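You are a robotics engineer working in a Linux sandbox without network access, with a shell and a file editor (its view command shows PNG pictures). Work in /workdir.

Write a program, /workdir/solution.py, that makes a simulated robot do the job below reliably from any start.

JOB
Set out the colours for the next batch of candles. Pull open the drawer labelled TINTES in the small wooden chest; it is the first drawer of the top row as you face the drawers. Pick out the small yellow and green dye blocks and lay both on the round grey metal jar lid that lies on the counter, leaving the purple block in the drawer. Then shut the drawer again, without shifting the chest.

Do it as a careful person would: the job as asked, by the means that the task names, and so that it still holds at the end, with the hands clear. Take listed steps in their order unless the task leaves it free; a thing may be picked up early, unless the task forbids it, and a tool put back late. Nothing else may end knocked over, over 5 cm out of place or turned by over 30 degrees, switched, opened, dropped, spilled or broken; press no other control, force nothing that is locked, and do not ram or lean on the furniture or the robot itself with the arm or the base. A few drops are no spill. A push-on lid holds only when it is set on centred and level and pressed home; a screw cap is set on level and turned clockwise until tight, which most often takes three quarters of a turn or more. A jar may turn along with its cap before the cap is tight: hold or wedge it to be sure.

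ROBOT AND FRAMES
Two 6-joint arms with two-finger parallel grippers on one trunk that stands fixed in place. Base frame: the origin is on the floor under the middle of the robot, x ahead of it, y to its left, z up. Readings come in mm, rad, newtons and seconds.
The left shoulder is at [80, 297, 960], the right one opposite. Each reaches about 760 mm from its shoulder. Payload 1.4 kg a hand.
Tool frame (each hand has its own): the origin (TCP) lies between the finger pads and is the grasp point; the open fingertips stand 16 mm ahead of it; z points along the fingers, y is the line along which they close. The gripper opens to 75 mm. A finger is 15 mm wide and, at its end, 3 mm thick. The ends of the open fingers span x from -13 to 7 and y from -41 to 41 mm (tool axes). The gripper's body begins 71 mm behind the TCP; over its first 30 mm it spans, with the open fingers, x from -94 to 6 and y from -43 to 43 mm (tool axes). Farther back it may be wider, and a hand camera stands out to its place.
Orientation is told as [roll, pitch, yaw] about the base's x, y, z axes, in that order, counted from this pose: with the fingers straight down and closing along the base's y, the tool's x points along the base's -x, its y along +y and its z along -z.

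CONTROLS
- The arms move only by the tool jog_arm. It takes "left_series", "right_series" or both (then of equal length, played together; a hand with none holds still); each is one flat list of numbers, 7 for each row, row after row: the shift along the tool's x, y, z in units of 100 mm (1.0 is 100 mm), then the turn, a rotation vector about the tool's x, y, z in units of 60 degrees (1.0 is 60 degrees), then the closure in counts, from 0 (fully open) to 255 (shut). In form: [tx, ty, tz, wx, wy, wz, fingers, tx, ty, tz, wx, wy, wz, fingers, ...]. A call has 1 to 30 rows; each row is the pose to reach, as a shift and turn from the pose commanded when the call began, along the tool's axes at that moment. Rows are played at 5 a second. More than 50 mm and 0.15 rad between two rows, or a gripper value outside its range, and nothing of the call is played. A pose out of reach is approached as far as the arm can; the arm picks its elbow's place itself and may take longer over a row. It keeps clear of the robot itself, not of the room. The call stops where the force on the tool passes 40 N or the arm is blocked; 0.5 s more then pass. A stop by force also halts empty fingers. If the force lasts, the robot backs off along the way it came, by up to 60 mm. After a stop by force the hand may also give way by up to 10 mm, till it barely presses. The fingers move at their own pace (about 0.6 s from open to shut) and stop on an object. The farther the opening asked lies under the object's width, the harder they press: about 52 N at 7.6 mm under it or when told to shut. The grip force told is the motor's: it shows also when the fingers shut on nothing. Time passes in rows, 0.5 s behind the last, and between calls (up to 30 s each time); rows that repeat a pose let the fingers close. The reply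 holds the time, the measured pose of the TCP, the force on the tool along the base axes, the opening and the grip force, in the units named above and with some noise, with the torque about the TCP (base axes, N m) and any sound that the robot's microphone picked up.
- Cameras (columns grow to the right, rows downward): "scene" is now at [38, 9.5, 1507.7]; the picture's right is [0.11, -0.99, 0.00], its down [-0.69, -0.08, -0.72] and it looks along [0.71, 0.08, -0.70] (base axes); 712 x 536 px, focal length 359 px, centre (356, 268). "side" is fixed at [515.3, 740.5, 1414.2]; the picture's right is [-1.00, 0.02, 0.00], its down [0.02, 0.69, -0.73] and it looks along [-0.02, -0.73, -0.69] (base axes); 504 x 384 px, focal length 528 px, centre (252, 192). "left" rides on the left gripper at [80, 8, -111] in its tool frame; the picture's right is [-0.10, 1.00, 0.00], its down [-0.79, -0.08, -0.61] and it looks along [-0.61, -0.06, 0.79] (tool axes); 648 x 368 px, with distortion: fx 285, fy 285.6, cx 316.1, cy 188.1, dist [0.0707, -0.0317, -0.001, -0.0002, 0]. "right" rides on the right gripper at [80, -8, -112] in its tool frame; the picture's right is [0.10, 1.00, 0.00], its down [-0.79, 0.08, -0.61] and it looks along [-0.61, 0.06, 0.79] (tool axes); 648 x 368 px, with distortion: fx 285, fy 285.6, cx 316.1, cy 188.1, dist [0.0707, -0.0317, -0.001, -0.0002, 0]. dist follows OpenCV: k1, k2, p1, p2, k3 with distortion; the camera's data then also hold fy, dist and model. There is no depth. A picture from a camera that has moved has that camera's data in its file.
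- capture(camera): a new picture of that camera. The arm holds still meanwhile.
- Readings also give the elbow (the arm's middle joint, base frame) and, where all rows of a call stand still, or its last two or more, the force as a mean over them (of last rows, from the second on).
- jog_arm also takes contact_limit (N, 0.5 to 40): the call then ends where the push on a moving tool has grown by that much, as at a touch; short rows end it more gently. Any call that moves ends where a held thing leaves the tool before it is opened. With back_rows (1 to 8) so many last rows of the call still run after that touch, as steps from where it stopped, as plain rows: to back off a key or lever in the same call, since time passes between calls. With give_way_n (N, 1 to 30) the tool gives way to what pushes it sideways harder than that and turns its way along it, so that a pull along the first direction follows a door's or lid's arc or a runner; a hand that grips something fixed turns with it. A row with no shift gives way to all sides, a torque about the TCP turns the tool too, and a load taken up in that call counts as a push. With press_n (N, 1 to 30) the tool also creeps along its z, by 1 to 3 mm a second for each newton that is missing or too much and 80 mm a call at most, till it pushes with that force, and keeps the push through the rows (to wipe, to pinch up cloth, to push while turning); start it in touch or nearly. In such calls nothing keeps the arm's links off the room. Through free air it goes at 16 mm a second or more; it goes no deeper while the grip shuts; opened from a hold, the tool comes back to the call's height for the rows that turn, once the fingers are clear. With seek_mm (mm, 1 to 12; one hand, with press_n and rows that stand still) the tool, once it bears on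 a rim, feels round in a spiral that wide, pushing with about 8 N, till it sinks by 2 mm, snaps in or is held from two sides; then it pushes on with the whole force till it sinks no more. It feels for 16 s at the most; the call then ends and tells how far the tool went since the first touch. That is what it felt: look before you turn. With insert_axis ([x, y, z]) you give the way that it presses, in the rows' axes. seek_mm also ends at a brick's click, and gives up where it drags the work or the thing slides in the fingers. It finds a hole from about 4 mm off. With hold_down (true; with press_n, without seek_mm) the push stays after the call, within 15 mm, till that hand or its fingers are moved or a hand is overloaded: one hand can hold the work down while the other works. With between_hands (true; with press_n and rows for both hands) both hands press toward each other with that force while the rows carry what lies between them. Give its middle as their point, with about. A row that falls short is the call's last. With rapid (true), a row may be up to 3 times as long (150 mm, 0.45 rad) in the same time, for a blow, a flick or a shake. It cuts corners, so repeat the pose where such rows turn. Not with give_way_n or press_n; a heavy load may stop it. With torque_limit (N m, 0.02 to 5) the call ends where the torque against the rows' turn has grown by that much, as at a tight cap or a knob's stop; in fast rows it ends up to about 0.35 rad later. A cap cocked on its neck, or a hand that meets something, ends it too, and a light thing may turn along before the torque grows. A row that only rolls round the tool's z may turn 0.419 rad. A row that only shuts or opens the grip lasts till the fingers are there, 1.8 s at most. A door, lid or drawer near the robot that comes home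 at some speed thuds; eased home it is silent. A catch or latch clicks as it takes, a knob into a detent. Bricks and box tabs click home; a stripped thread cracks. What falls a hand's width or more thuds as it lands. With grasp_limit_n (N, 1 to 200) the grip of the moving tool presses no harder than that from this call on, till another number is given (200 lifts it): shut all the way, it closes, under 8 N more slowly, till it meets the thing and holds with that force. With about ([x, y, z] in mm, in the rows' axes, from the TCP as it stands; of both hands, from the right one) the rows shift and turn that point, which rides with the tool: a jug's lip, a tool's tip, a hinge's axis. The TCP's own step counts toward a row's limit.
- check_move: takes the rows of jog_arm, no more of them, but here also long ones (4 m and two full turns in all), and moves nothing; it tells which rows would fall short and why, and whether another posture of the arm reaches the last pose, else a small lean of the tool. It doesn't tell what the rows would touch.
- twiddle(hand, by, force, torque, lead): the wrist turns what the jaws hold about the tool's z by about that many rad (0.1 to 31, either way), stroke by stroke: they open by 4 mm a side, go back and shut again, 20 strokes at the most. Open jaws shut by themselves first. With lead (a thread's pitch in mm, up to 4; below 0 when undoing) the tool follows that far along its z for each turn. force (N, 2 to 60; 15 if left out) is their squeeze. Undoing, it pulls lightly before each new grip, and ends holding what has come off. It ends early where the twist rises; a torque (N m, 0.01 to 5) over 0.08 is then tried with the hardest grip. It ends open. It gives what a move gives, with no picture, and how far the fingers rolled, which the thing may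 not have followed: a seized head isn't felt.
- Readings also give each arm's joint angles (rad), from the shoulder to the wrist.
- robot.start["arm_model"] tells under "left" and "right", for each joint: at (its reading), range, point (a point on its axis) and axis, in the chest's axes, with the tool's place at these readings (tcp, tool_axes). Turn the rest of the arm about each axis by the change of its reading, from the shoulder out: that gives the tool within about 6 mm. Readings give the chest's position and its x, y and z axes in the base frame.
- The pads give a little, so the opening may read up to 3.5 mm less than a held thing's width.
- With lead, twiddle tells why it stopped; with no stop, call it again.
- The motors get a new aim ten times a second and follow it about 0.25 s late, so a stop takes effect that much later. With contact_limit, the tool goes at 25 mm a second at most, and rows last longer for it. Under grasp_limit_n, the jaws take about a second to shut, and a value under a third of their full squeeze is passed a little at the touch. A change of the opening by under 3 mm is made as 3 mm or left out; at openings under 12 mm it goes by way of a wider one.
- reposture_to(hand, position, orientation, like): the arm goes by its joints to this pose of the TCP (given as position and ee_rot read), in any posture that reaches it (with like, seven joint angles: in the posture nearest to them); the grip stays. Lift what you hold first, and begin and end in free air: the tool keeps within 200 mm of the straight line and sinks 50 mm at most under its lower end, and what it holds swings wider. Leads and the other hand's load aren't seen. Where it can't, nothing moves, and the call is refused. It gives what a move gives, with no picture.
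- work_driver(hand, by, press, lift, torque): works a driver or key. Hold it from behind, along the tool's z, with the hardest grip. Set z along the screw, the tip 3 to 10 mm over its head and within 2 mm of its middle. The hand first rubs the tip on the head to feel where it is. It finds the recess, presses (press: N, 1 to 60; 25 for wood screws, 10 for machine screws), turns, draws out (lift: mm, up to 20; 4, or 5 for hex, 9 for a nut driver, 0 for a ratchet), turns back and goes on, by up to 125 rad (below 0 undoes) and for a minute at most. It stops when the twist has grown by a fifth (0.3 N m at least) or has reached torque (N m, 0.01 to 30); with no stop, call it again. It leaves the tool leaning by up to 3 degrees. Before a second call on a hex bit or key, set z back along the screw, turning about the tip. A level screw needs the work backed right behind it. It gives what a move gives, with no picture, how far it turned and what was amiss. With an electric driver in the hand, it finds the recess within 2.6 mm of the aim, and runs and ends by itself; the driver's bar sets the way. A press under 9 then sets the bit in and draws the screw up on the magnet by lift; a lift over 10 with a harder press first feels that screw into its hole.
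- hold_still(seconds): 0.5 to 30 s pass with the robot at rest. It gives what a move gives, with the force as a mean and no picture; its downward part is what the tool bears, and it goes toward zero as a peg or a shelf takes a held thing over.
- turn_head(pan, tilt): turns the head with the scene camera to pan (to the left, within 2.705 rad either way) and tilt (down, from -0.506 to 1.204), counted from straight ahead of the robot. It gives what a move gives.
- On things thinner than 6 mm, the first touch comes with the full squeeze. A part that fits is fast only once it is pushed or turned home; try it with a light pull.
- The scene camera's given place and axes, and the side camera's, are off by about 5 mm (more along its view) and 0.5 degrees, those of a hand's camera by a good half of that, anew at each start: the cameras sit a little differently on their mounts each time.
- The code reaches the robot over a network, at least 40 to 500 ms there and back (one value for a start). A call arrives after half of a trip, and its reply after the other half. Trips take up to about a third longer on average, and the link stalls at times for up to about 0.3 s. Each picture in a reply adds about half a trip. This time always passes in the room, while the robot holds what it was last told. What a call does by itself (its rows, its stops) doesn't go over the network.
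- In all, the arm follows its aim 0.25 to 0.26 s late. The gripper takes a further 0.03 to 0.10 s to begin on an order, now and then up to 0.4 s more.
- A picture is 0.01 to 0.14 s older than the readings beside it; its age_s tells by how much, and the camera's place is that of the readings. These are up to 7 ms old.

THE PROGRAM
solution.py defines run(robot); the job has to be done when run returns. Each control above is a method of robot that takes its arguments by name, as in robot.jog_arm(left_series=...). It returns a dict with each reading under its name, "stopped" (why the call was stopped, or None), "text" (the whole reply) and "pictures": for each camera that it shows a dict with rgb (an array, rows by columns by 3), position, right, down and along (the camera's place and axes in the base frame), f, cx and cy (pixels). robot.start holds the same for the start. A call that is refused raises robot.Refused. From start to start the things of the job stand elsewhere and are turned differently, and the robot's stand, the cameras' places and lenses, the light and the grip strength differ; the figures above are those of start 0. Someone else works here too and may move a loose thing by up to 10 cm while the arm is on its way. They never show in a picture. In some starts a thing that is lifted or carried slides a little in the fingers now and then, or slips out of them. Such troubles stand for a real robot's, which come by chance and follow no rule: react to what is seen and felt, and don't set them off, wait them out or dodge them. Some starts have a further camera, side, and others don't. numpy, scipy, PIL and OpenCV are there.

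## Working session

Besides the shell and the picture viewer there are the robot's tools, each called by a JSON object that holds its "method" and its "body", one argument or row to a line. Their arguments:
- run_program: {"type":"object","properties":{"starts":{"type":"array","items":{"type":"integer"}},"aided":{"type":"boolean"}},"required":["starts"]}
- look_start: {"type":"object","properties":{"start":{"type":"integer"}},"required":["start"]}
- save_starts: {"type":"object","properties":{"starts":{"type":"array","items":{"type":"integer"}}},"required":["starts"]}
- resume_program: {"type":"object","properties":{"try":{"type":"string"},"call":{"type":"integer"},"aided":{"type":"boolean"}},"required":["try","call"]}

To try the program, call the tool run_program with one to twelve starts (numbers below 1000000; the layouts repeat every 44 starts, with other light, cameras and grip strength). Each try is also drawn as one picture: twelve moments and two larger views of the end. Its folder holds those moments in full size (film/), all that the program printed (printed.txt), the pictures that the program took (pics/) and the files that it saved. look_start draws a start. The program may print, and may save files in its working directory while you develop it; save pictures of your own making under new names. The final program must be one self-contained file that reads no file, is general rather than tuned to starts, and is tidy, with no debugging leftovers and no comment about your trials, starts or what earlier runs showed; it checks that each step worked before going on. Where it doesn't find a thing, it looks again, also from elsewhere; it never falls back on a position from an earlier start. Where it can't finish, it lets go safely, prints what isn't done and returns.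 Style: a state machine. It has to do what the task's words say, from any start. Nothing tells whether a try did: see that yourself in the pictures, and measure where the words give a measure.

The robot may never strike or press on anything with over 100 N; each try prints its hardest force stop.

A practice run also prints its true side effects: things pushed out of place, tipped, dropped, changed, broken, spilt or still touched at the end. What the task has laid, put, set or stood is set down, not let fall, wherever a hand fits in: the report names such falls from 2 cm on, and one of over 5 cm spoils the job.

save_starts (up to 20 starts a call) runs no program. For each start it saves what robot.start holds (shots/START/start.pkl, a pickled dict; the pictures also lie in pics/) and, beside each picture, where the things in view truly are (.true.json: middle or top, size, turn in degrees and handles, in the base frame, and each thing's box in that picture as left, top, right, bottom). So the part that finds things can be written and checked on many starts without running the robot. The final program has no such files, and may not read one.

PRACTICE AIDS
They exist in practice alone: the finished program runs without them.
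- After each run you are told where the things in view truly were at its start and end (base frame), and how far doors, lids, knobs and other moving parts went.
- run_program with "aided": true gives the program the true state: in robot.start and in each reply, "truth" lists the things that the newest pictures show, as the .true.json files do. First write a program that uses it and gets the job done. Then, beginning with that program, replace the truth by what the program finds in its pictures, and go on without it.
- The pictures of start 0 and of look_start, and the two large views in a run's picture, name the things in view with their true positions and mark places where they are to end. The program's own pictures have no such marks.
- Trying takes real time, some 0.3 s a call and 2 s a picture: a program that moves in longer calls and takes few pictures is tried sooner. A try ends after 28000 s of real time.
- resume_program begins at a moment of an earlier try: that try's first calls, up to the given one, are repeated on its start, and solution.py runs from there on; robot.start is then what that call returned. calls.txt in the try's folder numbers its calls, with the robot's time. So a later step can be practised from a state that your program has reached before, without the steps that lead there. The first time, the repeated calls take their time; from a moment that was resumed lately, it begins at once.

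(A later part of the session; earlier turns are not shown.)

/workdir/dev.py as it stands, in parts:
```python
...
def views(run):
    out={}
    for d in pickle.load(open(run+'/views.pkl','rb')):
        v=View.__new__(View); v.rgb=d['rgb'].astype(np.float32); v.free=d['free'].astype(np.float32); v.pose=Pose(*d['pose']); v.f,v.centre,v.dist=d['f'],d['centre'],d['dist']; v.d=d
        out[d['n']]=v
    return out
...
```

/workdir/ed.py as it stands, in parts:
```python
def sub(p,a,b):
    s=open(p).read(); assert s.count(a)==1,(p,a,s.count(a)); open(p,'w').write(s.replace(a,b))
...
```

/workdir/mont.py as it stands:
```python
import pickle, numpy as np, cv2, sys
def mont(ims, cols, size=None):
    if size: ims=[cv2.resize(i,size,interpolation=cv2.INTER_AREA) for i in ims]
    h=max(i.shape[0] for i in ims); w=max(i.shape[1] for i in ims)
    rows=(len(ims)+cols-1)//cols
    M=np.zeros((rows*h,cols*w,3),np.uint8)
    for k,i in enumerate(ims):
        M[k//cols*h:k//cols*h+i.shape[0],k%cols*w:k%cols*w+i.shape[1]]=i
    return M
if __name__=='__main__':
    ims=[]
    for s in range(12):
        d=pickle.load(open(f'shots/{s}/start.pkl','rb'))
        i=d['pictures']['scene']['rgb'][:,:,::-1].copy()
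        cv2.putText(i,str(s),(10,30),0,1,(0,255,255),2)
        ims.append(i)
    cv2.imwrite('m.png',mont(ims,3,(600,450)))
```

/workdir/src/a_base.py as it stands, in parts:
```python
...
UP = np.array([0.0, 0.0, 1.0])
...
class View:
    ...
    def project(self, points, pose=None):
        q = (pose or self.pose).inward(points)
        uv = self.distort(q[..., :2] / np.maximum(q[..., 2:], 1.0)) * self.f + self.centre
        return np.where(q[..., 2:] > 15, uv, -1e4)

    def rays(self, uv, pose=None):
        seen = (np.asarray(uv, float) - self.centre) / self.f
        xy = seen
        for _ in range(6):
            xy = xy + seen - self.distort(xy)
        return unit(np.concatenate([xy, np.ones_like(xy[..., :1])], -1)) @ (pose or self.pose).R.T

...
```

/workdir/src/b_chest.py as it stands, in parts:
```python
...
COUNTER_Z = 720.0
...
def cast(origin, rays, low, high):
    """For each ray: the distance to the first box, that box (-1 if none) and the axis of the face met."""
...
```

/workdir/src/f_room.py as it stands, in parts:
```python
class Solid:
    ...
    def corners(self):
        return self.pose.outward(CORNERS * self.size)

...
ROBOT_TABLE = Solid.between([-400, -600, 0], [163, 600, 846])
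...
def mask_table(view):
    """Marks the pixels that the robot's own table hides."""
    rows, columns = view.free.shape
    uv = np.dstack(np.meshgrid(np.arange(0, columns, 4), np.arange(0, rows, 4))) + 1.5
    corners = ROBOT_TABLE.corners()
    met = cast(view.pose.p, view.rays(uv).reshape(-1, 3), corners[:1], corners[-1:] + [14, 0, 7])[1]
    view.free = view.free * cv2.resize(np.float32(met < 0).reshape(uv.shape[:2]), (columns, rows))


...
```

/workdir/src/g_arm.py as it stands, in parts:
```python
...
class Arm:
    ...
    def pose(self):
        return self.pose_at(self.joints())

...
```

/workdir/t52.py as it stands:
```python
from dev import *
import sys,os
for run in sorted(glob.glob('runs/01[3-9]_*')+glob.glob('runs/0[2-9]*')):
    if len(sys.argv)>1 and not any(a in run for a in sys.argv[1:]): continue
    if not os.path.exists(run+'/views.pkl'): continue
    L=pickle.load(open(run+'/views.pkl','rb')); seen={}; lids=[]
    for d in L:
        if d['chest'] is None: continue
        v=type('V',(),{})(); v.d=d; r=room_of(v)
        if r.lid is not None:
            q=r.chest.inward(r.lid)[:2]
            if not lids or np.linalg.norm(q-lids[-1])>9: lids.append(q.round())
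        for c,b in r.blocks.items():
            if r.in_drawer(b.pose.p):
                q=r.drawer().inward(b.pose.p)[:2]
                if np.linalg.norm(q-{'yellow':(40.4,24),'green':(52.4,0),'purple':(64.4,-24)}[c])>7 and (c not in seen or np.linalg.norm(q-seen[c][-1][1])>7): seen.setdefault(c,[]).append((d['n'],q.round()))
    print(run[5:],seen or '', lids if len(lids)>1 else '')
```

```bash
cd /workdir && cat src/z_debug.py build.sh ed.py; grep -v "^      \(call\|rows\)" runs/020_start28/events.txt | head -120
```

```text
# ---- development only ----
import pickle, traceback, time as _time
np.set_printoptions(precision=1, suppress=True, linewidth=220)
_LOG, _EV, _SUM = [], [], []
def _say(*a): _EV.append(' '.join(str(x) for x in a))
def _ang(T):
    y, r, p = Rotation.from_matrix(T.R @ FINGERS_DOWN).as_euler('ZXY', degrees=True); return '(%.0f %.0f %.0f)' % (y, p, r)
def _wrap(cls, name, after=None, before=None):
    f = getattr(cls, name)
    def g(self, *a, **k):
        b = before(self, *a, **k) if before else None
        r = f(self, *a, **k)
        if after: after(self, r, b, *a, **k)
        return r
    setattr(cls, name, g)
_N = [0]; _M = []; _PRIOR = {}
def _call(self, r, b, control, **k):
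    _N[0] += 1
    if control == 'jog_arm':
        side = 'left' if 'left_series' in k else 'right'
        _say('      call', _N[0], 't', r['t'], side[0], len(k[side + '_series']) // 7, 'rows F', np.array(r[side + '_force']), 'gap', r[side + '_finger_gap'], r['stopped'] or '', [(x, r[x]) for x in r if 'sound' in x or 'hear' in x] or '')
_wrap(Link, 'call', _call)
_wrap(Match, '__init__', lambda self, r, b, *a, **k: _M.append(self))
def _keep(view, name, room, extra=None):
    _LOG.append(dict(n=_N[0], name=name, rgb=view.rgb.astype(np.uint8), free=view.free > 0.5, pose=(view.pose.p, view.pose.R), f=view.f, centre=view.centre, dist=view.dist,
                     chest=room.chest and (room.chest.p, room.chest.R), opening=room.opening, lid=room.lid,
                     blocks={c: (b.pose.p, b.pose.R, b.size) for c, b in room.blocks.items()}, extra=extra))
def _look(self):
    b = self.pose(); err = ''
    try: return _look0(self)
    except Setback as e: err = 'FAILED'; raise
    finally:
        v = _PRIOR['view']; m = max(_M[_PRIOR['first']:], key=lambda m: m.found.sum()); d = b.way_to(self.pose()); ri = m.line.rides & v.sees(m.line.uv)
        _say('   look', _N[0], self.side[0], self.room.chest.inward(self.pose().p), _ang(self.pose()), 'n', m.count, '%.2f' % m.share, 'ride %d/%d' % (m.found[ri].sum(), ri.sum()), 'corr', d[:3], '%.1f deg' % np.degrees(np.linalg.norm(d[3:])), 'op %.1f' % self.room.opening, err or ('' if self.sure else 'UNSURE'))
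        _keep(v, self.side, self.room, dict(uv=m.line.uv, found=m.found, sign=m.line.sign, joints=self.joints(), errors=self.errors.copy(), told=m.told, cam=(m.pose.p, m.pose.R), mount=(self.mount.pose.p, self.mount.pose.R), gap=self.gap(), count=m.count, share=m.share, prior={k: x for k, x in _PRIOR.items() if k != 'view'}, side=self.side, held=self.held is not None))
_look0, Arm.look = Arm.look, _look
_wrap(Arm, 'learn', None, lambda self, v, j: _PRIOR.update(view=v, errors=self.errors.copy(), cover=self.cover.copy(), opening=self.room.opening, spread=self.room.opening_spread, joints=j, first=len(_M)))
def _play(self, tools, **k):
    if len(tools.p) > 3 and self.room.chest is not None and 'grasp_limit_n' not in k:
        T = self.pose_at(joints_for(self.base, tools)); c = self.clearance(T, self.gap(), self.room.solids(), self.held)
        _say('      rows', self.side[0], 'clear', np.round(c[::max(1, len(c) // 10)]).astype(int), 'min %.1f at' % c.min(), self.room.chest.inward(T.p[c.argmin()]))
_wrap(Arm, 'play', None, _play)
_wrap(Arm, 'follow', lambda self, r, b, tools, pace: _say('    follow', 'miss', self.pose().p - tools.p.reshape(-1, 3)[-1], 'calls', _N[0] - b), lambda self, *a: _N[0])
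_wrap(Arm, 'settle', lambda self, r, b, tool, t: _N[0] > b and _say('    settle', 'miss', self.pose().p - tool.p, 'calls', _N[0] - b), lambda self, *a: _N[0])
_wrap(Arm, 'grip', lambda self, r, b, *a: _say('    grip', a, '->', self.gap()))
def _chest(self, r, b, v):
    m = max(_M[b:], key=lambda m: m.count); _say('   scene', r, m.count, '%.2f' % m.share, self.chest and self.chest.outward(KNOB), 'op %.1f' % m.opening); _keep(v, 'scene', self, dict(uv=m.line.uv, found=m.found, sign=m.line.sign))
_wrap(Room, 'see_chest', _chest, lambda self, v: len(_M))
def _fn(name, fmt):
    f = globals()[name]
    def g(*a, **k):
        r = f(*a, **k); _say(fmt(r, *a)); return r
    globals()[name] = g
_L = []
def _tap(name):
    f = globals()[name]
    def g(*a): r = f(*a); _L.append(r); return r
    globals()[name] = g
_tap('search_lid'); _tap('fit_lid')
def _lid(self, r, b, *a):
    s, f = max(zip(_L[b::2], _L[b + 1::2]), key=lambda x: x[0][1] + x[1][1]); _say('     lid', r, f[0], '%.2f %.2f' % (s[1], f[1]))
_wrap(Room, 'see_lid', _lid, lambda *a: len(_L))
_fn('fit_block', lambda r, v, c, *a: '     fit_block %s %s yaw %.0f h %d fill %.2f' % (c, r[0].p, np.degrees(np.arctan2(r[0].R[1, 0], r[0].R[0, 0])), r[1][2], r[2]) if r[0] else '     fit_block none')
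for _n in ('plan_knob', 'plan_pick', 'plan_laying'):
    _fn(_n, lambda p, *a, _n=_n: '  %s %s' % (_n, p and '%s c%.1f %s %s g%.0f n%d' % (p.arm.side, p.cost, p.way[0].p, _ang(p.way[0]), p.gap, len(p.way.p))))
_fn('plan_drag', lambda r, *a: '  plan_drag %s c%.1f %s %s stroke %s' % (r[0].arm.side, r[0].cost, r[0].way[0].p, _ang(r[0].way[0]), r[1]))
_wrap(Room, 'spot_block', lambda self, r, b, v, c, *a: _say('     spot', c, r[0], '%.2f' % r[1]))
def _state(name):
    def before(self):
        _say('==', name, self.colour, 'call', _N[0], 't', self.link.readings['t']); _SUM.append('DRAG' if name == 'free_block' else ''.join(w[0] for w in name.split('_')).upper())
    _wrap(Job, name, None, before)
for _s in State:
    if _s is not State.END: _state(_s.name.lower())
_print = print
def print(*a): _say('!!', *a); _print(*a)
_run = run
def run(robot):
    t = _time.process_time()
    try: _run(robot)
    except Exception: print(traceback.format_exc()[-900:])
    finally:
        open('events.txt', 'w').write('\n'.join(_EV) + '\n'); pickle.dump(_LOG, open('views.pkl', 'wb'))
        _print(' '.join(_SUM), '| calls', _N[0], 'pics', len(_LOG), 'cpu %.0f' % (_time.process_time() - t))
cd /workdir; if [ "$1" = final ]; then cat src/[a-y]_*.py > solution.py; else cat src/[a-z]_*.py > solution.py; fi; python -c "import ast;ast.parse(open('solution.py').read())"
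def sub(p,a,b):
    s=open(p).read(); assert s.count(a)==1,(p,a,s.count(a)); open(p,'w').write(s.replace(a,b))
def between(p,a,b,new):
    s=open(p).read(); i=s.index(a); j=s.index(b,i) if b else len(s); open(p,'w').write(s[:i]+new+s[j:])
A,B,C,D,E,F,G,H,J,Z=['src/'+n+'.py' for n in 'a_base b_chest c_hand d_things e_chain f_room g_arm h_plan i_job z_debug'.split()]
== find_things green call 0 t 0.0
   scene True 534 0.99 [530.8 -63.9 828. ] op 0.5
     lid True [495.9 144.4 732. ] 0.62 1.00
   look 5 l [-248.7  546.6  281.6] (0 -1 2) n 131 0.89 ride 41/42 corr [ 4.6 -3.8  0.9] 1.8 deg op -0.0 
   look 6 r [-256.  -274.4  278.7] (1 -1 1) n 183 0.81 ride 48/60 corr [ 1.6 -3.2 -1.2] 1.7 deg op 0.1 
== open_drawer green call 6 t 9.5
  plan_knob left c0.2 [523.6 -63.8 833.7] (-0 -45 0) g40 n11
    grip (40.0,) -> 40.0
   look 10 l [-48.  111.6 156.1] (-0 -45 1) n 275 0.98 ride 28/28 corr [ 2.3  4.1 -3.2] 0.8 deg op 0.1 
    follow miss [0.1 1.  1.5] calls 1
    settle miss [-0.3 -0.7  0.8] calls 3
   look 15 l [-34.3 104.9 127.4] (-1 -45 -0) n 245 0.97 ride 26/26 corr [-1.3 -1.7 -0. ] 0.2 deg op 0.1 
    settle miss [-0.1  0.7  0.4] calls 1
   look 17 l [-33.7 107.1 127.1] (-0 -45 0) n 234 0.96 ride 24/24 corr [-0.9 -0.9  0.1] 0.1 deg op 0.1 
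    follow miss [ 0.1 -0.7  3.6] calls 1
    settle miss [-0.2 -1.2  2.2] calls 3
   look 22 l [-24.3 107.5 116.2] (-0 -45 -0) n 219 0.98 ride 24/24 corr [1.1 1.3 0.3] 0.2 deg op 0.2 
    grip (0, 15) -> 17.4
    follow miss [ 2.7 -1.9  0.9] calls 1
   look 25 l [-69.1 107.2 114. ] (-0 -46 -1) n 309 0.98 ride 39/46 corr [ 0.7  1.6 -0.9] 0.2 deg op 43.9 
    follow miss [ 2.9 -0.4 -0.2] calls 1
   look 27 l [-113.7  107.4  113.7] (-0 -46 -1) n 334 0.98 ride 28/36 corr [ 0.3  0.2 -0.1] 0.1 deg op 88.4 
    follow miss [ 3.1 -0.5 -0. ] calls 1
   look 29 l [-121.9  107.2  114.2] (-0 -46 -0) n 328 0.99 ride 29/36 corr [0.1 0.  0.1] 0.0 deg op 96.6 
    grip (40.0,) -> 40.4
    follow miss [ 0.1 -1.  -0.4] calls 1
   look 32 l [-146.5  106.7  156.7] (-0 -46 -0) n 357 0.97 ride 64/79 corr [-0.4 -0.1  0. ] 0.1 deg op 96.8 
== find_block green call 32 t 60.7
   look 35 l [-121.5  171.8  236.6] (80 30 0) n 163 0.98 ride 136/160 corr [-1.9 -1.7 -0.2] 0.4 deg op 97.2 
     spot green [502.6 -63.1 810. ] 0.98
     fit_block green [503.1 -63.1 814. ] yaw 21 h 8 fill 0.74
     spot yellow [490.7 -39.  810. ] 0.83
     fit_block yellow [491.7 -39.5 814. ] yaw 87 h 8 fill 0.72
     spot purple [514.4 -87.2 810. ] 1.00
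     fit_block purple [514.9 -87.2 814. ] yaw 39 h 8 fill 0.79
== pick_block green call 35 t 70.8
  plan_pick left c3.1 [502.1 -60.9 827.6] (-79 -30 0) g30 n11
    grip (np.float64(30.0599270988288),) -> 30.4
   look 40 l [-44.4 109.7 160.4] (-79 -36 -0) n 130 0.92 ride 92/116 corr [ 1.9 -0.2  0.9] 0.4 deg op 97.3 
     fit_block none
    follow miss [0.8 0.4 3.2] calls 1
    settle miss [ 0.7 -0.2  0.7] calls 3
   look 45 l [-45.8 110.7 122.6] (-79 -30 0) n 86 0.91 ride 68/78 corr [ 0.3  0.8 -0.6] 0.1 deg op 97.2 
     fit_block none
    follow miss [-0.3  0.4 -2.9] calls 1
    settle miss [-0.2  0.6 -0.7] calls 2
   look 49 l [-47.  110.6 111.4] (-79 -30 -0) n 68 0.88 ride 55/81 corr [-0.1 -0.1 -0.5] 0.0 deg op 97.3 
     fit_block none
    follow miss [-0.6  0.1  2.3] calls 1
    grip (0, 30) -> 13.0
    follow miss [ 2.2  0.5 -1.2] calls 1
== lay_block green call 52 t 106.2
  plan_laying left c0.7 [511.  144.5 750.4] (-110 -25 0) g23 n11
   look 54 l [-39.2 312.2  82.9] (-110 -25 0) n 52 0.95 ride 2/3 corr [-0.4 -3.1  1.4] 0.5 deg op 97.3 
     lid True [495.3 144.8 730.7] 0.51 0.80
    follow miss [ 0.8 -1.1  1.4] calls 1
   look 56 l [-38.9 313.7  46.1] (-110 -25 0) n 33 0.94 ride 0/0 corr [-0.  -1.2  0.5] 0.1 deg op 97.3 
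     lid False [494.3 141.  728.2] 0.47 0.70
    follow miss [-0.1  0.8 -2.1] calls 1
== find_lid green call 57 t 117.9
   look 58 l [-38.9 315.3  93.4] (-110 -25 0) n 56 0.89 ride 3/6 corr [ 0.1  0.8 -0.5] 0.2 deg op 97.3 
     lid False [495.7 147.9 735.1] 0.44 0.57
   look 61 l [-151.5  291.1  152.7] (20 -16 -45) n 238 0.94 ride 115/124 corr [-0.2  2.1 -0.1] 0.1 deg op 94.7 
     lid True [495.  144.7 731.7] 0.74 1.00
== lay_block green call 61 t 128.9
  plan_laying left c0.7 [510.  144.9 750.1] (-110 -25 0) g23 n11
   look 64 l [-38.6 315.9  82. ] (-110 -25 0) n 56 0.98 ride 1/1 corr [ 0.5 -0.5  0.8] 0.3 deg op 94.7 
     lid True [494.5 143.7 730.3] 0.61 0.93
    follow miss [ 0.5 -1.5  1.1] calls 1
   look 66 l [-40.3 313.3  44.8] (-110 -25 0) n 33 0.97 ride 0/0 corr [-0.3 -0.1 -0.1] 0.0 deg op 94.7 
     lid False [493.5 140.9 728. ] 0.48 0.70
    follow miss [ 0.4 -0.2 -0.4] calls 1
== find_lid green call 67 t 146.4
   look 68 l [-40.  312.9  93.6] (-110 -25 0) n 57 0.97 ride 3/4 corr [-0.1 -0.2 -0.9] 0.1 deg op 94.7 
     lid False [494.4 144.1 730.7] 0.45 0.63
   look 71 l [-152.   289.5  152. ] (19 -15 -45) n 254 0.97 ride 123/128 corr [ 0.1  0.7 -0.6] 0.4 deg op 94.5 
     lid True [495.3 144.8 731.5] 0.73 1.00
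== lay_block green call 71 t 157.3
  plan_laying left c0.7 [510.4 144.9 750. ] (-110 -25 0) g23 n11
   look 74 l [-38.9 315.8  81.7] (-110 -25 0) n 56 0.98 ride 1/1 corr [ 0.5 -0.3  1.1] 0.4 deg op 94.5 
     lid True [494.6 143.9 730.3] 0.60 0.93
    follow miss [ 0.5 -0.8  0.6] calls 1
   look 76 l [-40.3 314.2  44.1] (-110 -25 0) n 33 0.97 ride 0/0 corr [-0.4 -0.1 -0.2] 0.1 deg op 94.5 
     lid False [493.8 141.4 728.5] 0.49 0.67
    follow miss [-0.1 -0.5 -1.4] calls 1
== find_lid green call 77 t 174.7
   look 78 l [-40.8 313.7  92. ] (-110 -25 0) n 58 0.95 ride 3/4 corr [-0.3 -0.  -0.7] 0.1 deg op 94.5 
     lid False [494.3 142.7 728.9] 0.46 0.67
   look 81 l [-152.1  289.1  152.1] (19 -15 -45) n 253 0.97 ride 119/128 corr [ 0.2  0.7 -1. ] 0.4 deg op 94.5 
     lid True [495.4 145.  731.5] 0.73 1.00
== lay_block green call 81 t 185.6
  plan_laying left c0.7 [510.4 145.1 750. ] (-110 -25 0) g23 n11
   look 84 l [-38.4 315.8  83.1] (-109 -25 0) n 56 0.97 ride 1/1 corr [ 0.6 -0.1  1.6] 0.4 deg op 94.5 
     lid True [494.7 144.2 730.8] 0.60 0.93
    follow miss [-0.   0.3 -0.2] calls 1
   look 86 l [-40.7 315.8  43.9] (-110 -25 -0) n 33 0.97 ride 0/0 corr [-0.3  0.1 -0.1] 0.0 deg op 94.5 
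     lid True [494.  141.8 728.6] 0.50 0.70
    follow miss [0.1 1.1 3.1] calls 1
    grip (np.float64(23.01202891743929),) -> 23.0
    follow miss [-0.5 -1.7 -1.6] calls 1
== find_block green call 89 t 207.4
   look 90 l [-41.4 312.3  77.8] (-110 -25 -0) n 40 0.89 ride 0/0 corr [-0.3  0.4 -0.2] 0.1 deg op 94.5 
     lid True [494.5 144.2 730.8] 0.62 0.97
     spot green [511.  144.2 730.8] 0.99
     fit_block green [509.5 142.2 734.8] yaw 66 h 8 fill 0.59
== find_block yellow call 90 t 207.4
   look 94 r [-85.2  76.1 249.4] (60 -15 -0) n 140 0.93 ride 157/171 corr [ 4.8 -6.6 -0.3] 0.7 deg op 94.5 
     spot yellow [493.5 -39.  810. ] 0.92
     fit_block yellow [493.5 -39.  814. ] yaw 3 h 8 fill 0.71
     spot green [ 457.1 -106.3  810. ] 0.00
     spot purple [517.2 -85.7 810. ] 0.87
     fit_block purple [517.2 -87.2 814. ] yaw 45 h 8 fill 0.23
== pick_block yellow call 94 t 222.8
  plan_pick right c2.8 [496.2 -46.5 828.5] (93 -35 4) g28 n15
    grip (np.float64(28.456627969586595),) -> 28.1
   look 97 r [-54.4 108.7 176.4] (93 -34 4) n 61 0.91 ride 51/65 corr [-1.6  2.3 -0.6] 0.5 deg op 94.4 
     fit_block yellow [493.5 -40.  814. ] yaw 3 h 8 fill 0.71
    follow miss [ 0.3 -0.7  0.6] calls 1
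   look 99 r [-50.3 109.4 148.4] (93 -35 4) n 46 0.90 ride 32/37 corr [ 1.4 -3.   0.7] 0.4 deg op 94.1 
     fit_block none
```

```bash
cd /workdir && cat t30.py; python3 t30.py runs/020_start28 54 56 58 61; ls runs/020_start28 runs/020_start38 runs/020_start38/film
```

```text
from dev import *
import sys
V=views(sys.argv[1]); ims=[overlay(V[int(n)]) for n in sys.argv[2:]]
ims=[cv2.resize(i,(648,368)) for i in ims]
while len(ims)%2: ims.append(ims[0]*0)
cv2.imwrite('/tmp/o.png',np.vstack([np.hstack(ims[i:i+2]) for i in range(0,len(ims),2)]))
runs/020_start28:
calls.txt
events.txt
film
film.png
pics
printed.txt
solution.py
views.pkl

runs/020_start38:
calls.txt
events.txt
film
film.png
pics
printed.txt
solution.py
views.pkl

runs/020_start38/film:
00_0s.png
01_14s.png
02_26s.png
03_44s.png
04_64s.png
05_80s.png
06_102s.png
07_116s.png
08_140s.png
09_167s.png
10_190s.png
11_209s.png
```

View /tmp/o.png

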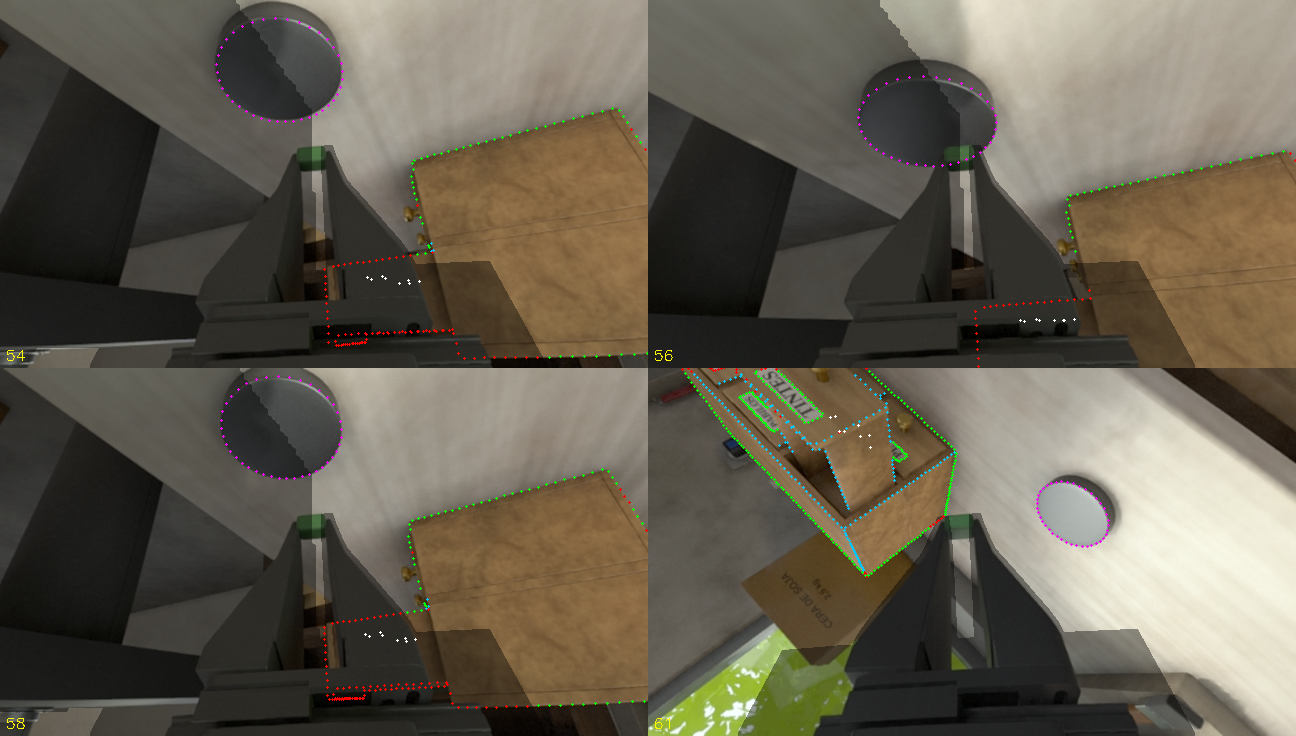

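```bash
cd /workdir && python3 - <<'E'
from ed import *
sub(F,"""    corners = ROBOT_TABLE.corners()
    met = cast(view.pose.p, view.rays(uv).reshape(-1, 3), corners[:1], corners[-1:] + [14, 0, 7])[1]
""","""    low, high = ROBOT_TABLE.corners()[[0, -1], None]
    met = cast(view.pose.p, view.rays(uv).reshape(-1, 3), low + COUNTER_Z * UP, high + [14, 0, 7])[1]
""")
E
sh build.sh; grep -v "^      \(call\|rows\)" runs/020_start25/events.txt | head -40; grep -n "short\|body" runs/020_start25/calls.txt | head; python3 t52.py 020
```

```text
== find_things green call 0 t 0.0
   scene True 487 0.96 [ 437.7 -126.4  828. ] op 0.1
     lid True [422.3  14.8 732.2] 0.53 1.00
   look 5 l [-155.5  609.3  277.6] (2 1 -0) n 82 0.96 ride 0/0 corr [ 3.4 -6.  -3.2] 1.7 deg op 0.0 
   look 6 r [-160.8 -211.4  280.8] (1 -1 -0) n 346 0.91 ride 74/80 corr [ 5.3 -3.9 -0.2] 1.9 deg op 0.2 
== open_drawer green call 6 t 9.1
  plan_knob left c0.2 [ 430.4 -126.3  833.7] (-0 -45 0) g40 n11
    grip (40.0,) -> 40.0
   look 10 l [-44.1 114.2 156.2] (-0 -45 1) n 292 0.98 ride 28/29 corr [7.3 7.3 0.4] 1.3 deg op 0.2 
    settle miss [-0.8  1.  -1.1] calls 1
   look 12 l [-49.7 109.7 155.6] (-0 -45 0) n 310 0.98 ride 27/27 corr [ 1.3  1.4 -0.2] 0.2 deg op 0.1 
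    follow miss [ 2.6 -2.4  6.7] calls 1
    settle miss [-1.3  1.6 -1.1] calls 3
   look 17 l [-35.  107.6 125.8] (-0 -45 0) n 281 0.99 ride 24/24 corr [-1.1 -1.4  0.2] 0.2 deg op 0.1 
    settle miss [ 2.2 -2.2  2.2] calls 3
   look 21 l [-31.2 104.4 128.7] (-0 -45 -1) n 263 0.98 ride 24/24 corr [-0.7 -0.7 -0.2] 0.1 deg op 0.1 
    settle miss [ 0.7 -0.3 -0.1] calls 1
   look 23 l [-31.9 106.8 126.8] (0 -45 -0) n 266 0.98 ride 24/24 corr [ 0.  -0.2  0.3] 0.0 deg op 0.1 
    follow miss [0.5 0.2 2. ] calls 1
    settle miss [-0.4  0.3 -0.2] calls 2
   look 27 l [-25.6 107.5 113.4] (0 -45 0) n 251 0.98 ride 22/24 corr [-0.1 -0.1 -0.1] 0.0 deg op 0.1 
    grip (0, 15) -> 17.7
    follow miss [ 2.5 -2.6  0.6] calls 1
   look 30 l [-69.3 107.1 110.6] (0 -45 -1) n 320 0.99 ride 40/43 corr [ 2.6  2.5 -0.7] 0.4 deg op 43.0 
    follow miss [ 2.  -0.5  0. ] calls 1
   look 32 l [-115.8  107.1  110.9] (0 -45 -1) n 332 0.97 ride 33/34 corr [0.  0.3 0.1] 0.1 deg op 89.2 
!! Setback: the left arm stopped: left hand out of reach, approached as far as the arm can: row 8 (row 8: the arm would meet the robot's body; short by 3.0 mm and 0.0 rad)
== recover green call 33 t 54.3
    grip (26.7,) -> 26.7
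    follow miss [-5.4  0.2  3. ] calls 1
== find_things green call 35 t 59.6
   scene True 460 0.95 [ 437.7 -126.4  828. ] op 91.4
     lid True [421.5  14.7 732.2] 0.51 1.00
== open_drawer green call 39 t 68.8
  plan_knob right c0.2 [ 341.5 -126.2  833.7] (-0 -45 0) g40 n11
    grip (40.0,) -> 40.0
   look 42 r [-135.8  102.2  155.4] (-0 -45 -1) n 381 0.98 ride 73/82 corr [ 4.9 -5.3 -1.2] 1.3 deg op 89.5 
== open_drawer green call 42 t 79.1
  plan_knob right c0.4 [ 341.6 -126.2  834.3] (-0 -40 0) g40 n11
    grip (40.0,) -> 40.0
020_start12  
020_start22  
020_start24  
020_start25  
020_start26  
020_start28  
020_start32  
020_start33  
020_start34  
020_start35  
020_start36  
020_start38  
```

View /workdir/runs/020_start38/film.png

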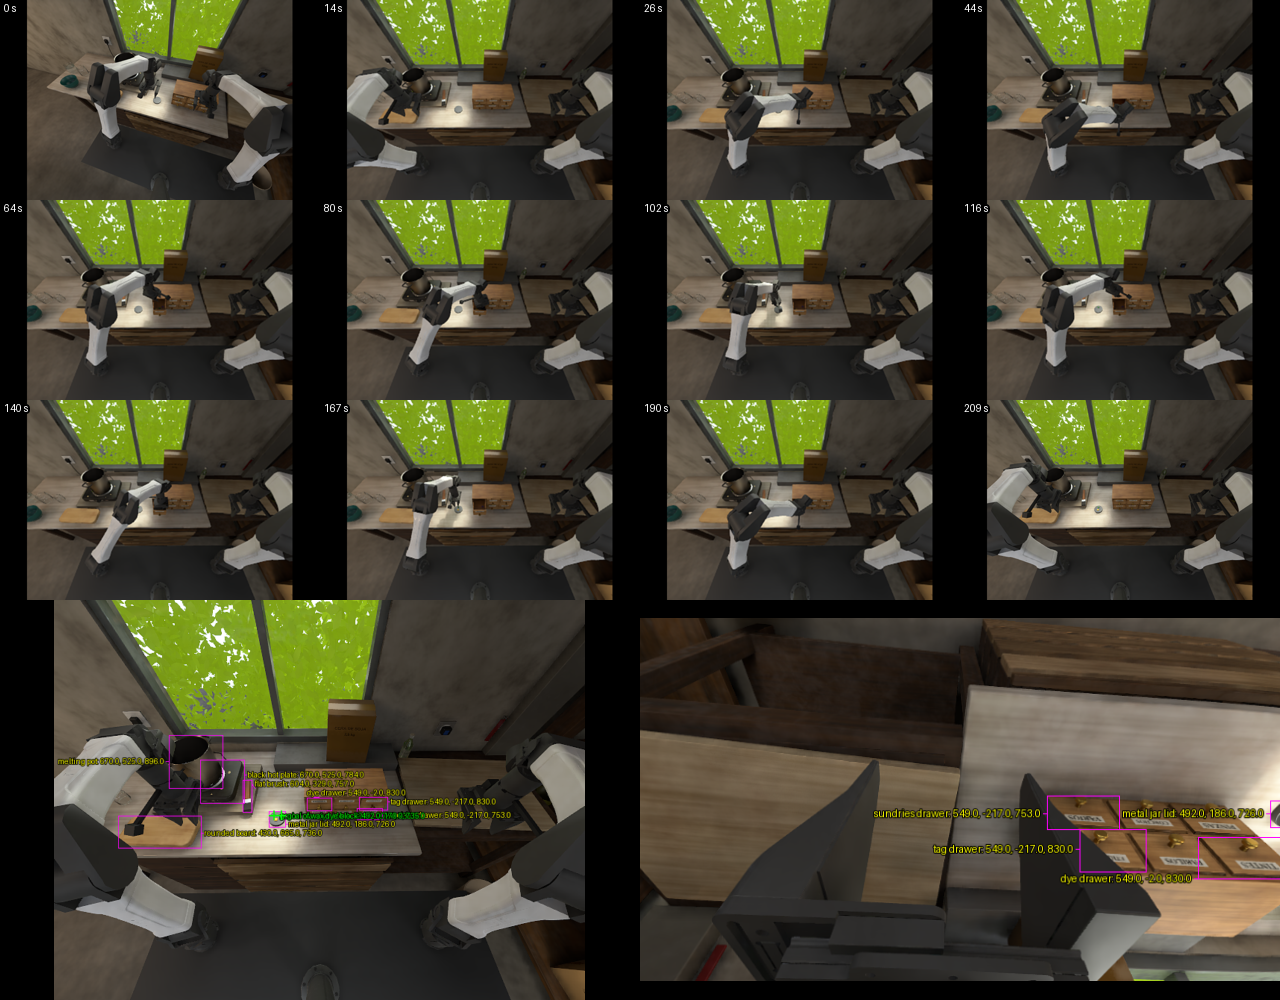

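```bash
cd /workdir && cat dev.py; ls runs/020_start38/pics | tail -4; tail -25 runs/020_start38/printed.txt
```

```text
import glob,pickle,time
for _f in sorted(glob.glob('/workdir/src/[a-y]_*.py')): exec(compile(open(_f).read(),_f,'exec'))
from vis import caps
from mont import mont
np.set_printoptions(precision=2,suppress=True,linewidth=200)
def tool(st,h): return Pose(st[h+'_position'],Rotation.from_euler('xyz',st[h+'_ee_rot']).as_matrix()@FINGERS_DOWN)
def truth(run):
    T={}
    for tag,r in pickle.load(open(run+'/log.pkl','rb')):
        for t in r.get('truth',[]): T.setdefault(t['name'],t)
    return T
def true_chest(run):
    k=np.array(truth(run)['dye drawer']['handles'][0]); return Pose(k-KNOB,np.eye(3))
def draw(view,m=None,sc=1,txt=''):
    im=(255*(view.rgb[:,:,::-1]/255)**0.7).astype(np.uint8).copy()
    im=(im*(0.6+0.4*view.free[...,None])).astype(np.uint8)
    im=cv2.resize(im,None,fx=sc,fy=sc,interpolation=cv2.INTER_CUBIC)
    if m is not None:
        for u,ok,s in zip(m.line.uv,m.found,m.line.sign):
            if abs(u).max()<2000: cv2.circle(im,tuple(((u+.5)*sc-.5).round().astype(int).tolist()),1,((0,255,0) if s else (255,200,0)) if ok else (0,0,255),-1)
    cv2.putText(im,txt,(5,im.shape[0]-8),0,0.5,(0,255,255),1)
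    return im
def shower(v,ch,op):
    lo,hi,_,_=chest_parts(op); o=ch.inward(v.pose.p)
    def shown(P):
        Q=ch.inward(P).reshape(-1,3)-o
        return v.sees(v.project(P))&(cast(o,unit(Q),lo,hi)[0]>np.linalg.norm(Q,axis=1)-0.5).reshape(P.shape[:-1])
    return shown
def views(run):
    out={}
    for d in pickle.load(open(run+'/views.pkl','rb')):
        v=View.__new__(View); v.rgb=d['rgb'].astype(np.float32); v.free=d['free'].astype(np.float32); v.pose=Pose(*d['pose']); v.f,v.centre,v.dist=d['f'],d['centre'],d['dist']; v.d=d
        out[d['n']]=v
    return out
def room_of(v):
    r=Room(); d=v.d; r.chest=d['chest'] and Pose(*d['chest']); r.opening=d['opening']; r.lid=d['lid']; r.blocks={c:Solid(Pose(p,R),s) for c,(p,R,s) in d['blocks'].items()}; return r
def overlay(v,sc=1,txt='',lid=True):
    im=draw(v,None,sc,txt or str(v.d['n'])); e=v.d['extra']; r=room_of(v)
    P=lambda u: tuple(((np.clip(u,-3000,3000)+.5)*sc-.5).round().astype(int).tolist())
    for u,ok,s in zip(e['uv'],e['found'],e['sign']):
        cv2.circle(im,P(u),1,((0,255,0) if s else (255,200,0)) if ok else (0,0,255),-1)
    if lid and r.lid is not None:
        for u in v.project(r.lid+LID_RADIUS*circle(40)): cv2.circle(im,P(u),1,(255,0,255),-1)
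    for b in r.blocks.values():
        for u in v.project(b.corners()[1::2]): cv2.circle(im,P(u),1,(255,255,255),-1)
    return im
def plot(series,w=700,h=220,txt=''):
    im=np.full((h,w,3),255,np.uint8); allv=np.concatenate(series); lo,hi=allv.min(),allv.max()+1e-9
    Y=lambda v:(h-10-(v-lo)/(hi-lo)*(h-20))
    for g in np.arange(np.ceil(lo),hi,1.0): cv2.line(im,(0,int(Y(g))),(w,int(Y(g))),(220,220,220),1)
    for s,c in zip(series,((0,0,255),(255,0,0),(0,160,0))):
        p=np.c_[10+np.arange(len(s))*(w-20)/(len(s)-1),Y(s)].astype(np.int32); cv2.polylines(im,[p],False,c,1,cv2.LINE_AA)
        for u in p: cv2.circle(im,tuple(u.tolist()),2,c,-1)
    cv2.putText(im,txt,(5,12),0,0.45,(0,0,0),1); return im
129_left.json
129_left.png
133_scene.json
133_scene.png
Done: the yellow and the green block lie on the lid, and the drawer is shut.
FT OD FB PB LB FB FB PB LB FB FB SD CJ | calls 107 pics 35 cpu 25
```

```bash
cd /workdir && cat > t60.py <<'E'
# end pictures: lid crop from the last scene view of each run in a batch
from dev import *
import sys
ims=[]
for r in sorted(glob.glob('runs/%s*'%sys.argv[1])):
    V=views(r); v=[v for v in V.values() if v.d['name']=='scene'][-1]
    u=v.project(v.d['lid'][None])[0].round().astype(int)
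    im=(255*(v.rgb[:,:,::-1]/255)**0.8).astype(np.uint8)[u[1]-30:u[1]+18,u[0]-20:u[0]+100]
    im=cv2.resize(im,(420,168),interpolation=cv2.INTER_CUBIC); cv2.putText(im,r[5:],(3,12),0,0.45,(0,255,255),1); ims.append(im)
while len(ims)%3: ims.append(ims[0]*0)
cv2.imwrite('/tmp/o.png',np.vstack([np.hstack(ims[i:i+3]) for i in range(0,len(ims),3)]))
E
python3 t60.py 020; cat t52.py
```

```text
from dev import *
import sys,os
for run in sorted(glob.glob('runs/01[3-9]_*')+glob.glob('runs/0[2-9]*')):
    if len(sys.argv)>1 and not any(a in run for a in sys.argv[1:]): continue
    if not os.path.exists(run+'/views.pkl'): continue
    L=pickle.load(open(run+'/views.pkl','rb')); seen={}; lids=[]
    for d in L:
        if d['chest'] is None: continue
        v=type('V',(),{})(); v.d=d; r=room_of(v)
        if r.lid is not None:
            q=r.chest.inward(r.lid)[:2]
            if not lids or np.linalg.norm(q-lids[-1])>9: lids.append(q.round())
        for c,b in r.blocks.items():
            if r.in_drawer(b.pose.p):
                q=r.drawer().inward(b.pose.p)[:2]
                if np.linalg.norm(q-{'yellow':(40.4,24),'green':(52.4,0),'purple':(64.4,-24)}[c])>7 and (c not in seen or np.linalg.norm(q-seen[c][-1][1])>7): seen.setdefault(c,[]).append((d['n'],q.round()))
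    print(run[5:],seen or '', lids if len(lids)>1 else '')
```

View /tmp/o.png

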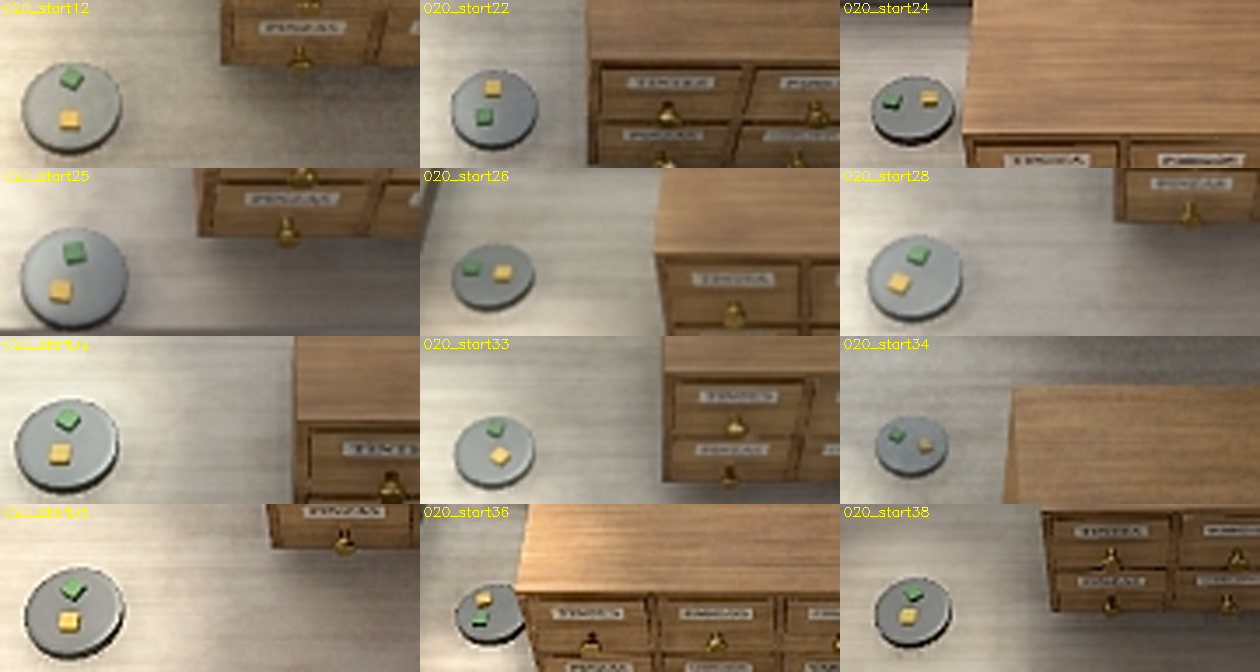

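```bash
cd /workdir && cat t53.py; cat lay.py | head -30; cat t54.py | head -30
```

```text
from dev import *
from lay import layout
import sys
class Rb: start=pickle.load(open('shots/0/start.pkl','rb'))
def setup(s,op=97):
    k,l=layout(s); room=Room(); room.chest=Pose(k-KNOB,np.eye(3)); room.opening=op; room.lid=l+UP*6; room.bare=np.full(room.counter.shape[:2],100,np.float32)
    link=Link(Rb); return room,[Arm(link,room,side) for side in ARM_BASE]
def put(room,c,x,y,yaw): room.blocks[c]=Solid(room.drawer()@Pose([x,y,4],turn(UP*np.radians(yaw))),FLAT)
def ang(T):
    y, r, p = Rotation.from_matrix(T.R @ FINGERS_DOWN).as_euler('ZXY', degrees=True); return '(%.0f %.0f %.0f)' % (y, p, r)
def show(room,p,c):
    b=room.blocks[c]; S=room.solids_over(b.foot())+[o for o in room.blocks.values() if o is not b]
    return '%s c%.1f %s g%.0f free %.1f'%(p.arm.side[0],p.cost,ang(p.way[0]),p.gap,p.arm.clearance(p.way[0],p.gap,S))
if __name__=='__main__':
  for s in map(int,sys.argv[1:]):
    room,arms=setup(s); print('layout',s,room.chest.p)
    for x,y in [(100,33),(100,0),(106,-20),(106,30),(110,0),(110,30),(110,-30),(114,0),(114,25),(118,0),(118,-25)]:
        room.blocks={}; put(room,'purple',64.4,-24,39) if (x,y)!=(50,-33) else 0; put(room,'yellow',x,y,8); t=time.time()
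        p=plan_pick(arms,room,'yellow'); t1=time.time()-t
        if p: print((x,y),'pick',show(room,p,'yellow'),'%.1fs'%t1)
        else:
            p,st=plan_drag(arms,room,'yellow') or (None,None); print((x,y),'DRAG',st,p and show(room,p,'yellow'),'%.1fs'%(time.time()-t-t1))
import json,glob,numpy as np
def layout(s):
    T={}
    for f in glob.glob(f'/workdir/shots/{s%44}/pics/*.true.json'):
        for t in json.load(open(f))['things']: T[t['name']]=t
    return np.array(T['dye drawer']['handles'][0]),np.array(T['metal jar lid']['centre'])
from t53 import *
import dev
G=dev.__dict__; f0=G['first_with_way']
def f(options,solids):
    o=sorted(options,key=lambda o:o[0]); print(' options',len(o))
    for c,arm,T,g in o[:12]: print('   ',arm.side,round(c,1),ang(T),arm.clearance(T,g,solids).round(1), way_out(arm,T,g,solids) is not None)
    return f0(options,solids)
G['first_with_way']=f
room,arms=setup(int(sys.argv[1])); room.blocks={}; put(room,'purple',64.4,-24,39); put(room,'yellow',float(sys.argv[2]),float(sys.argv[3]),8)
plan_drag(arms,room,'yellow')
```

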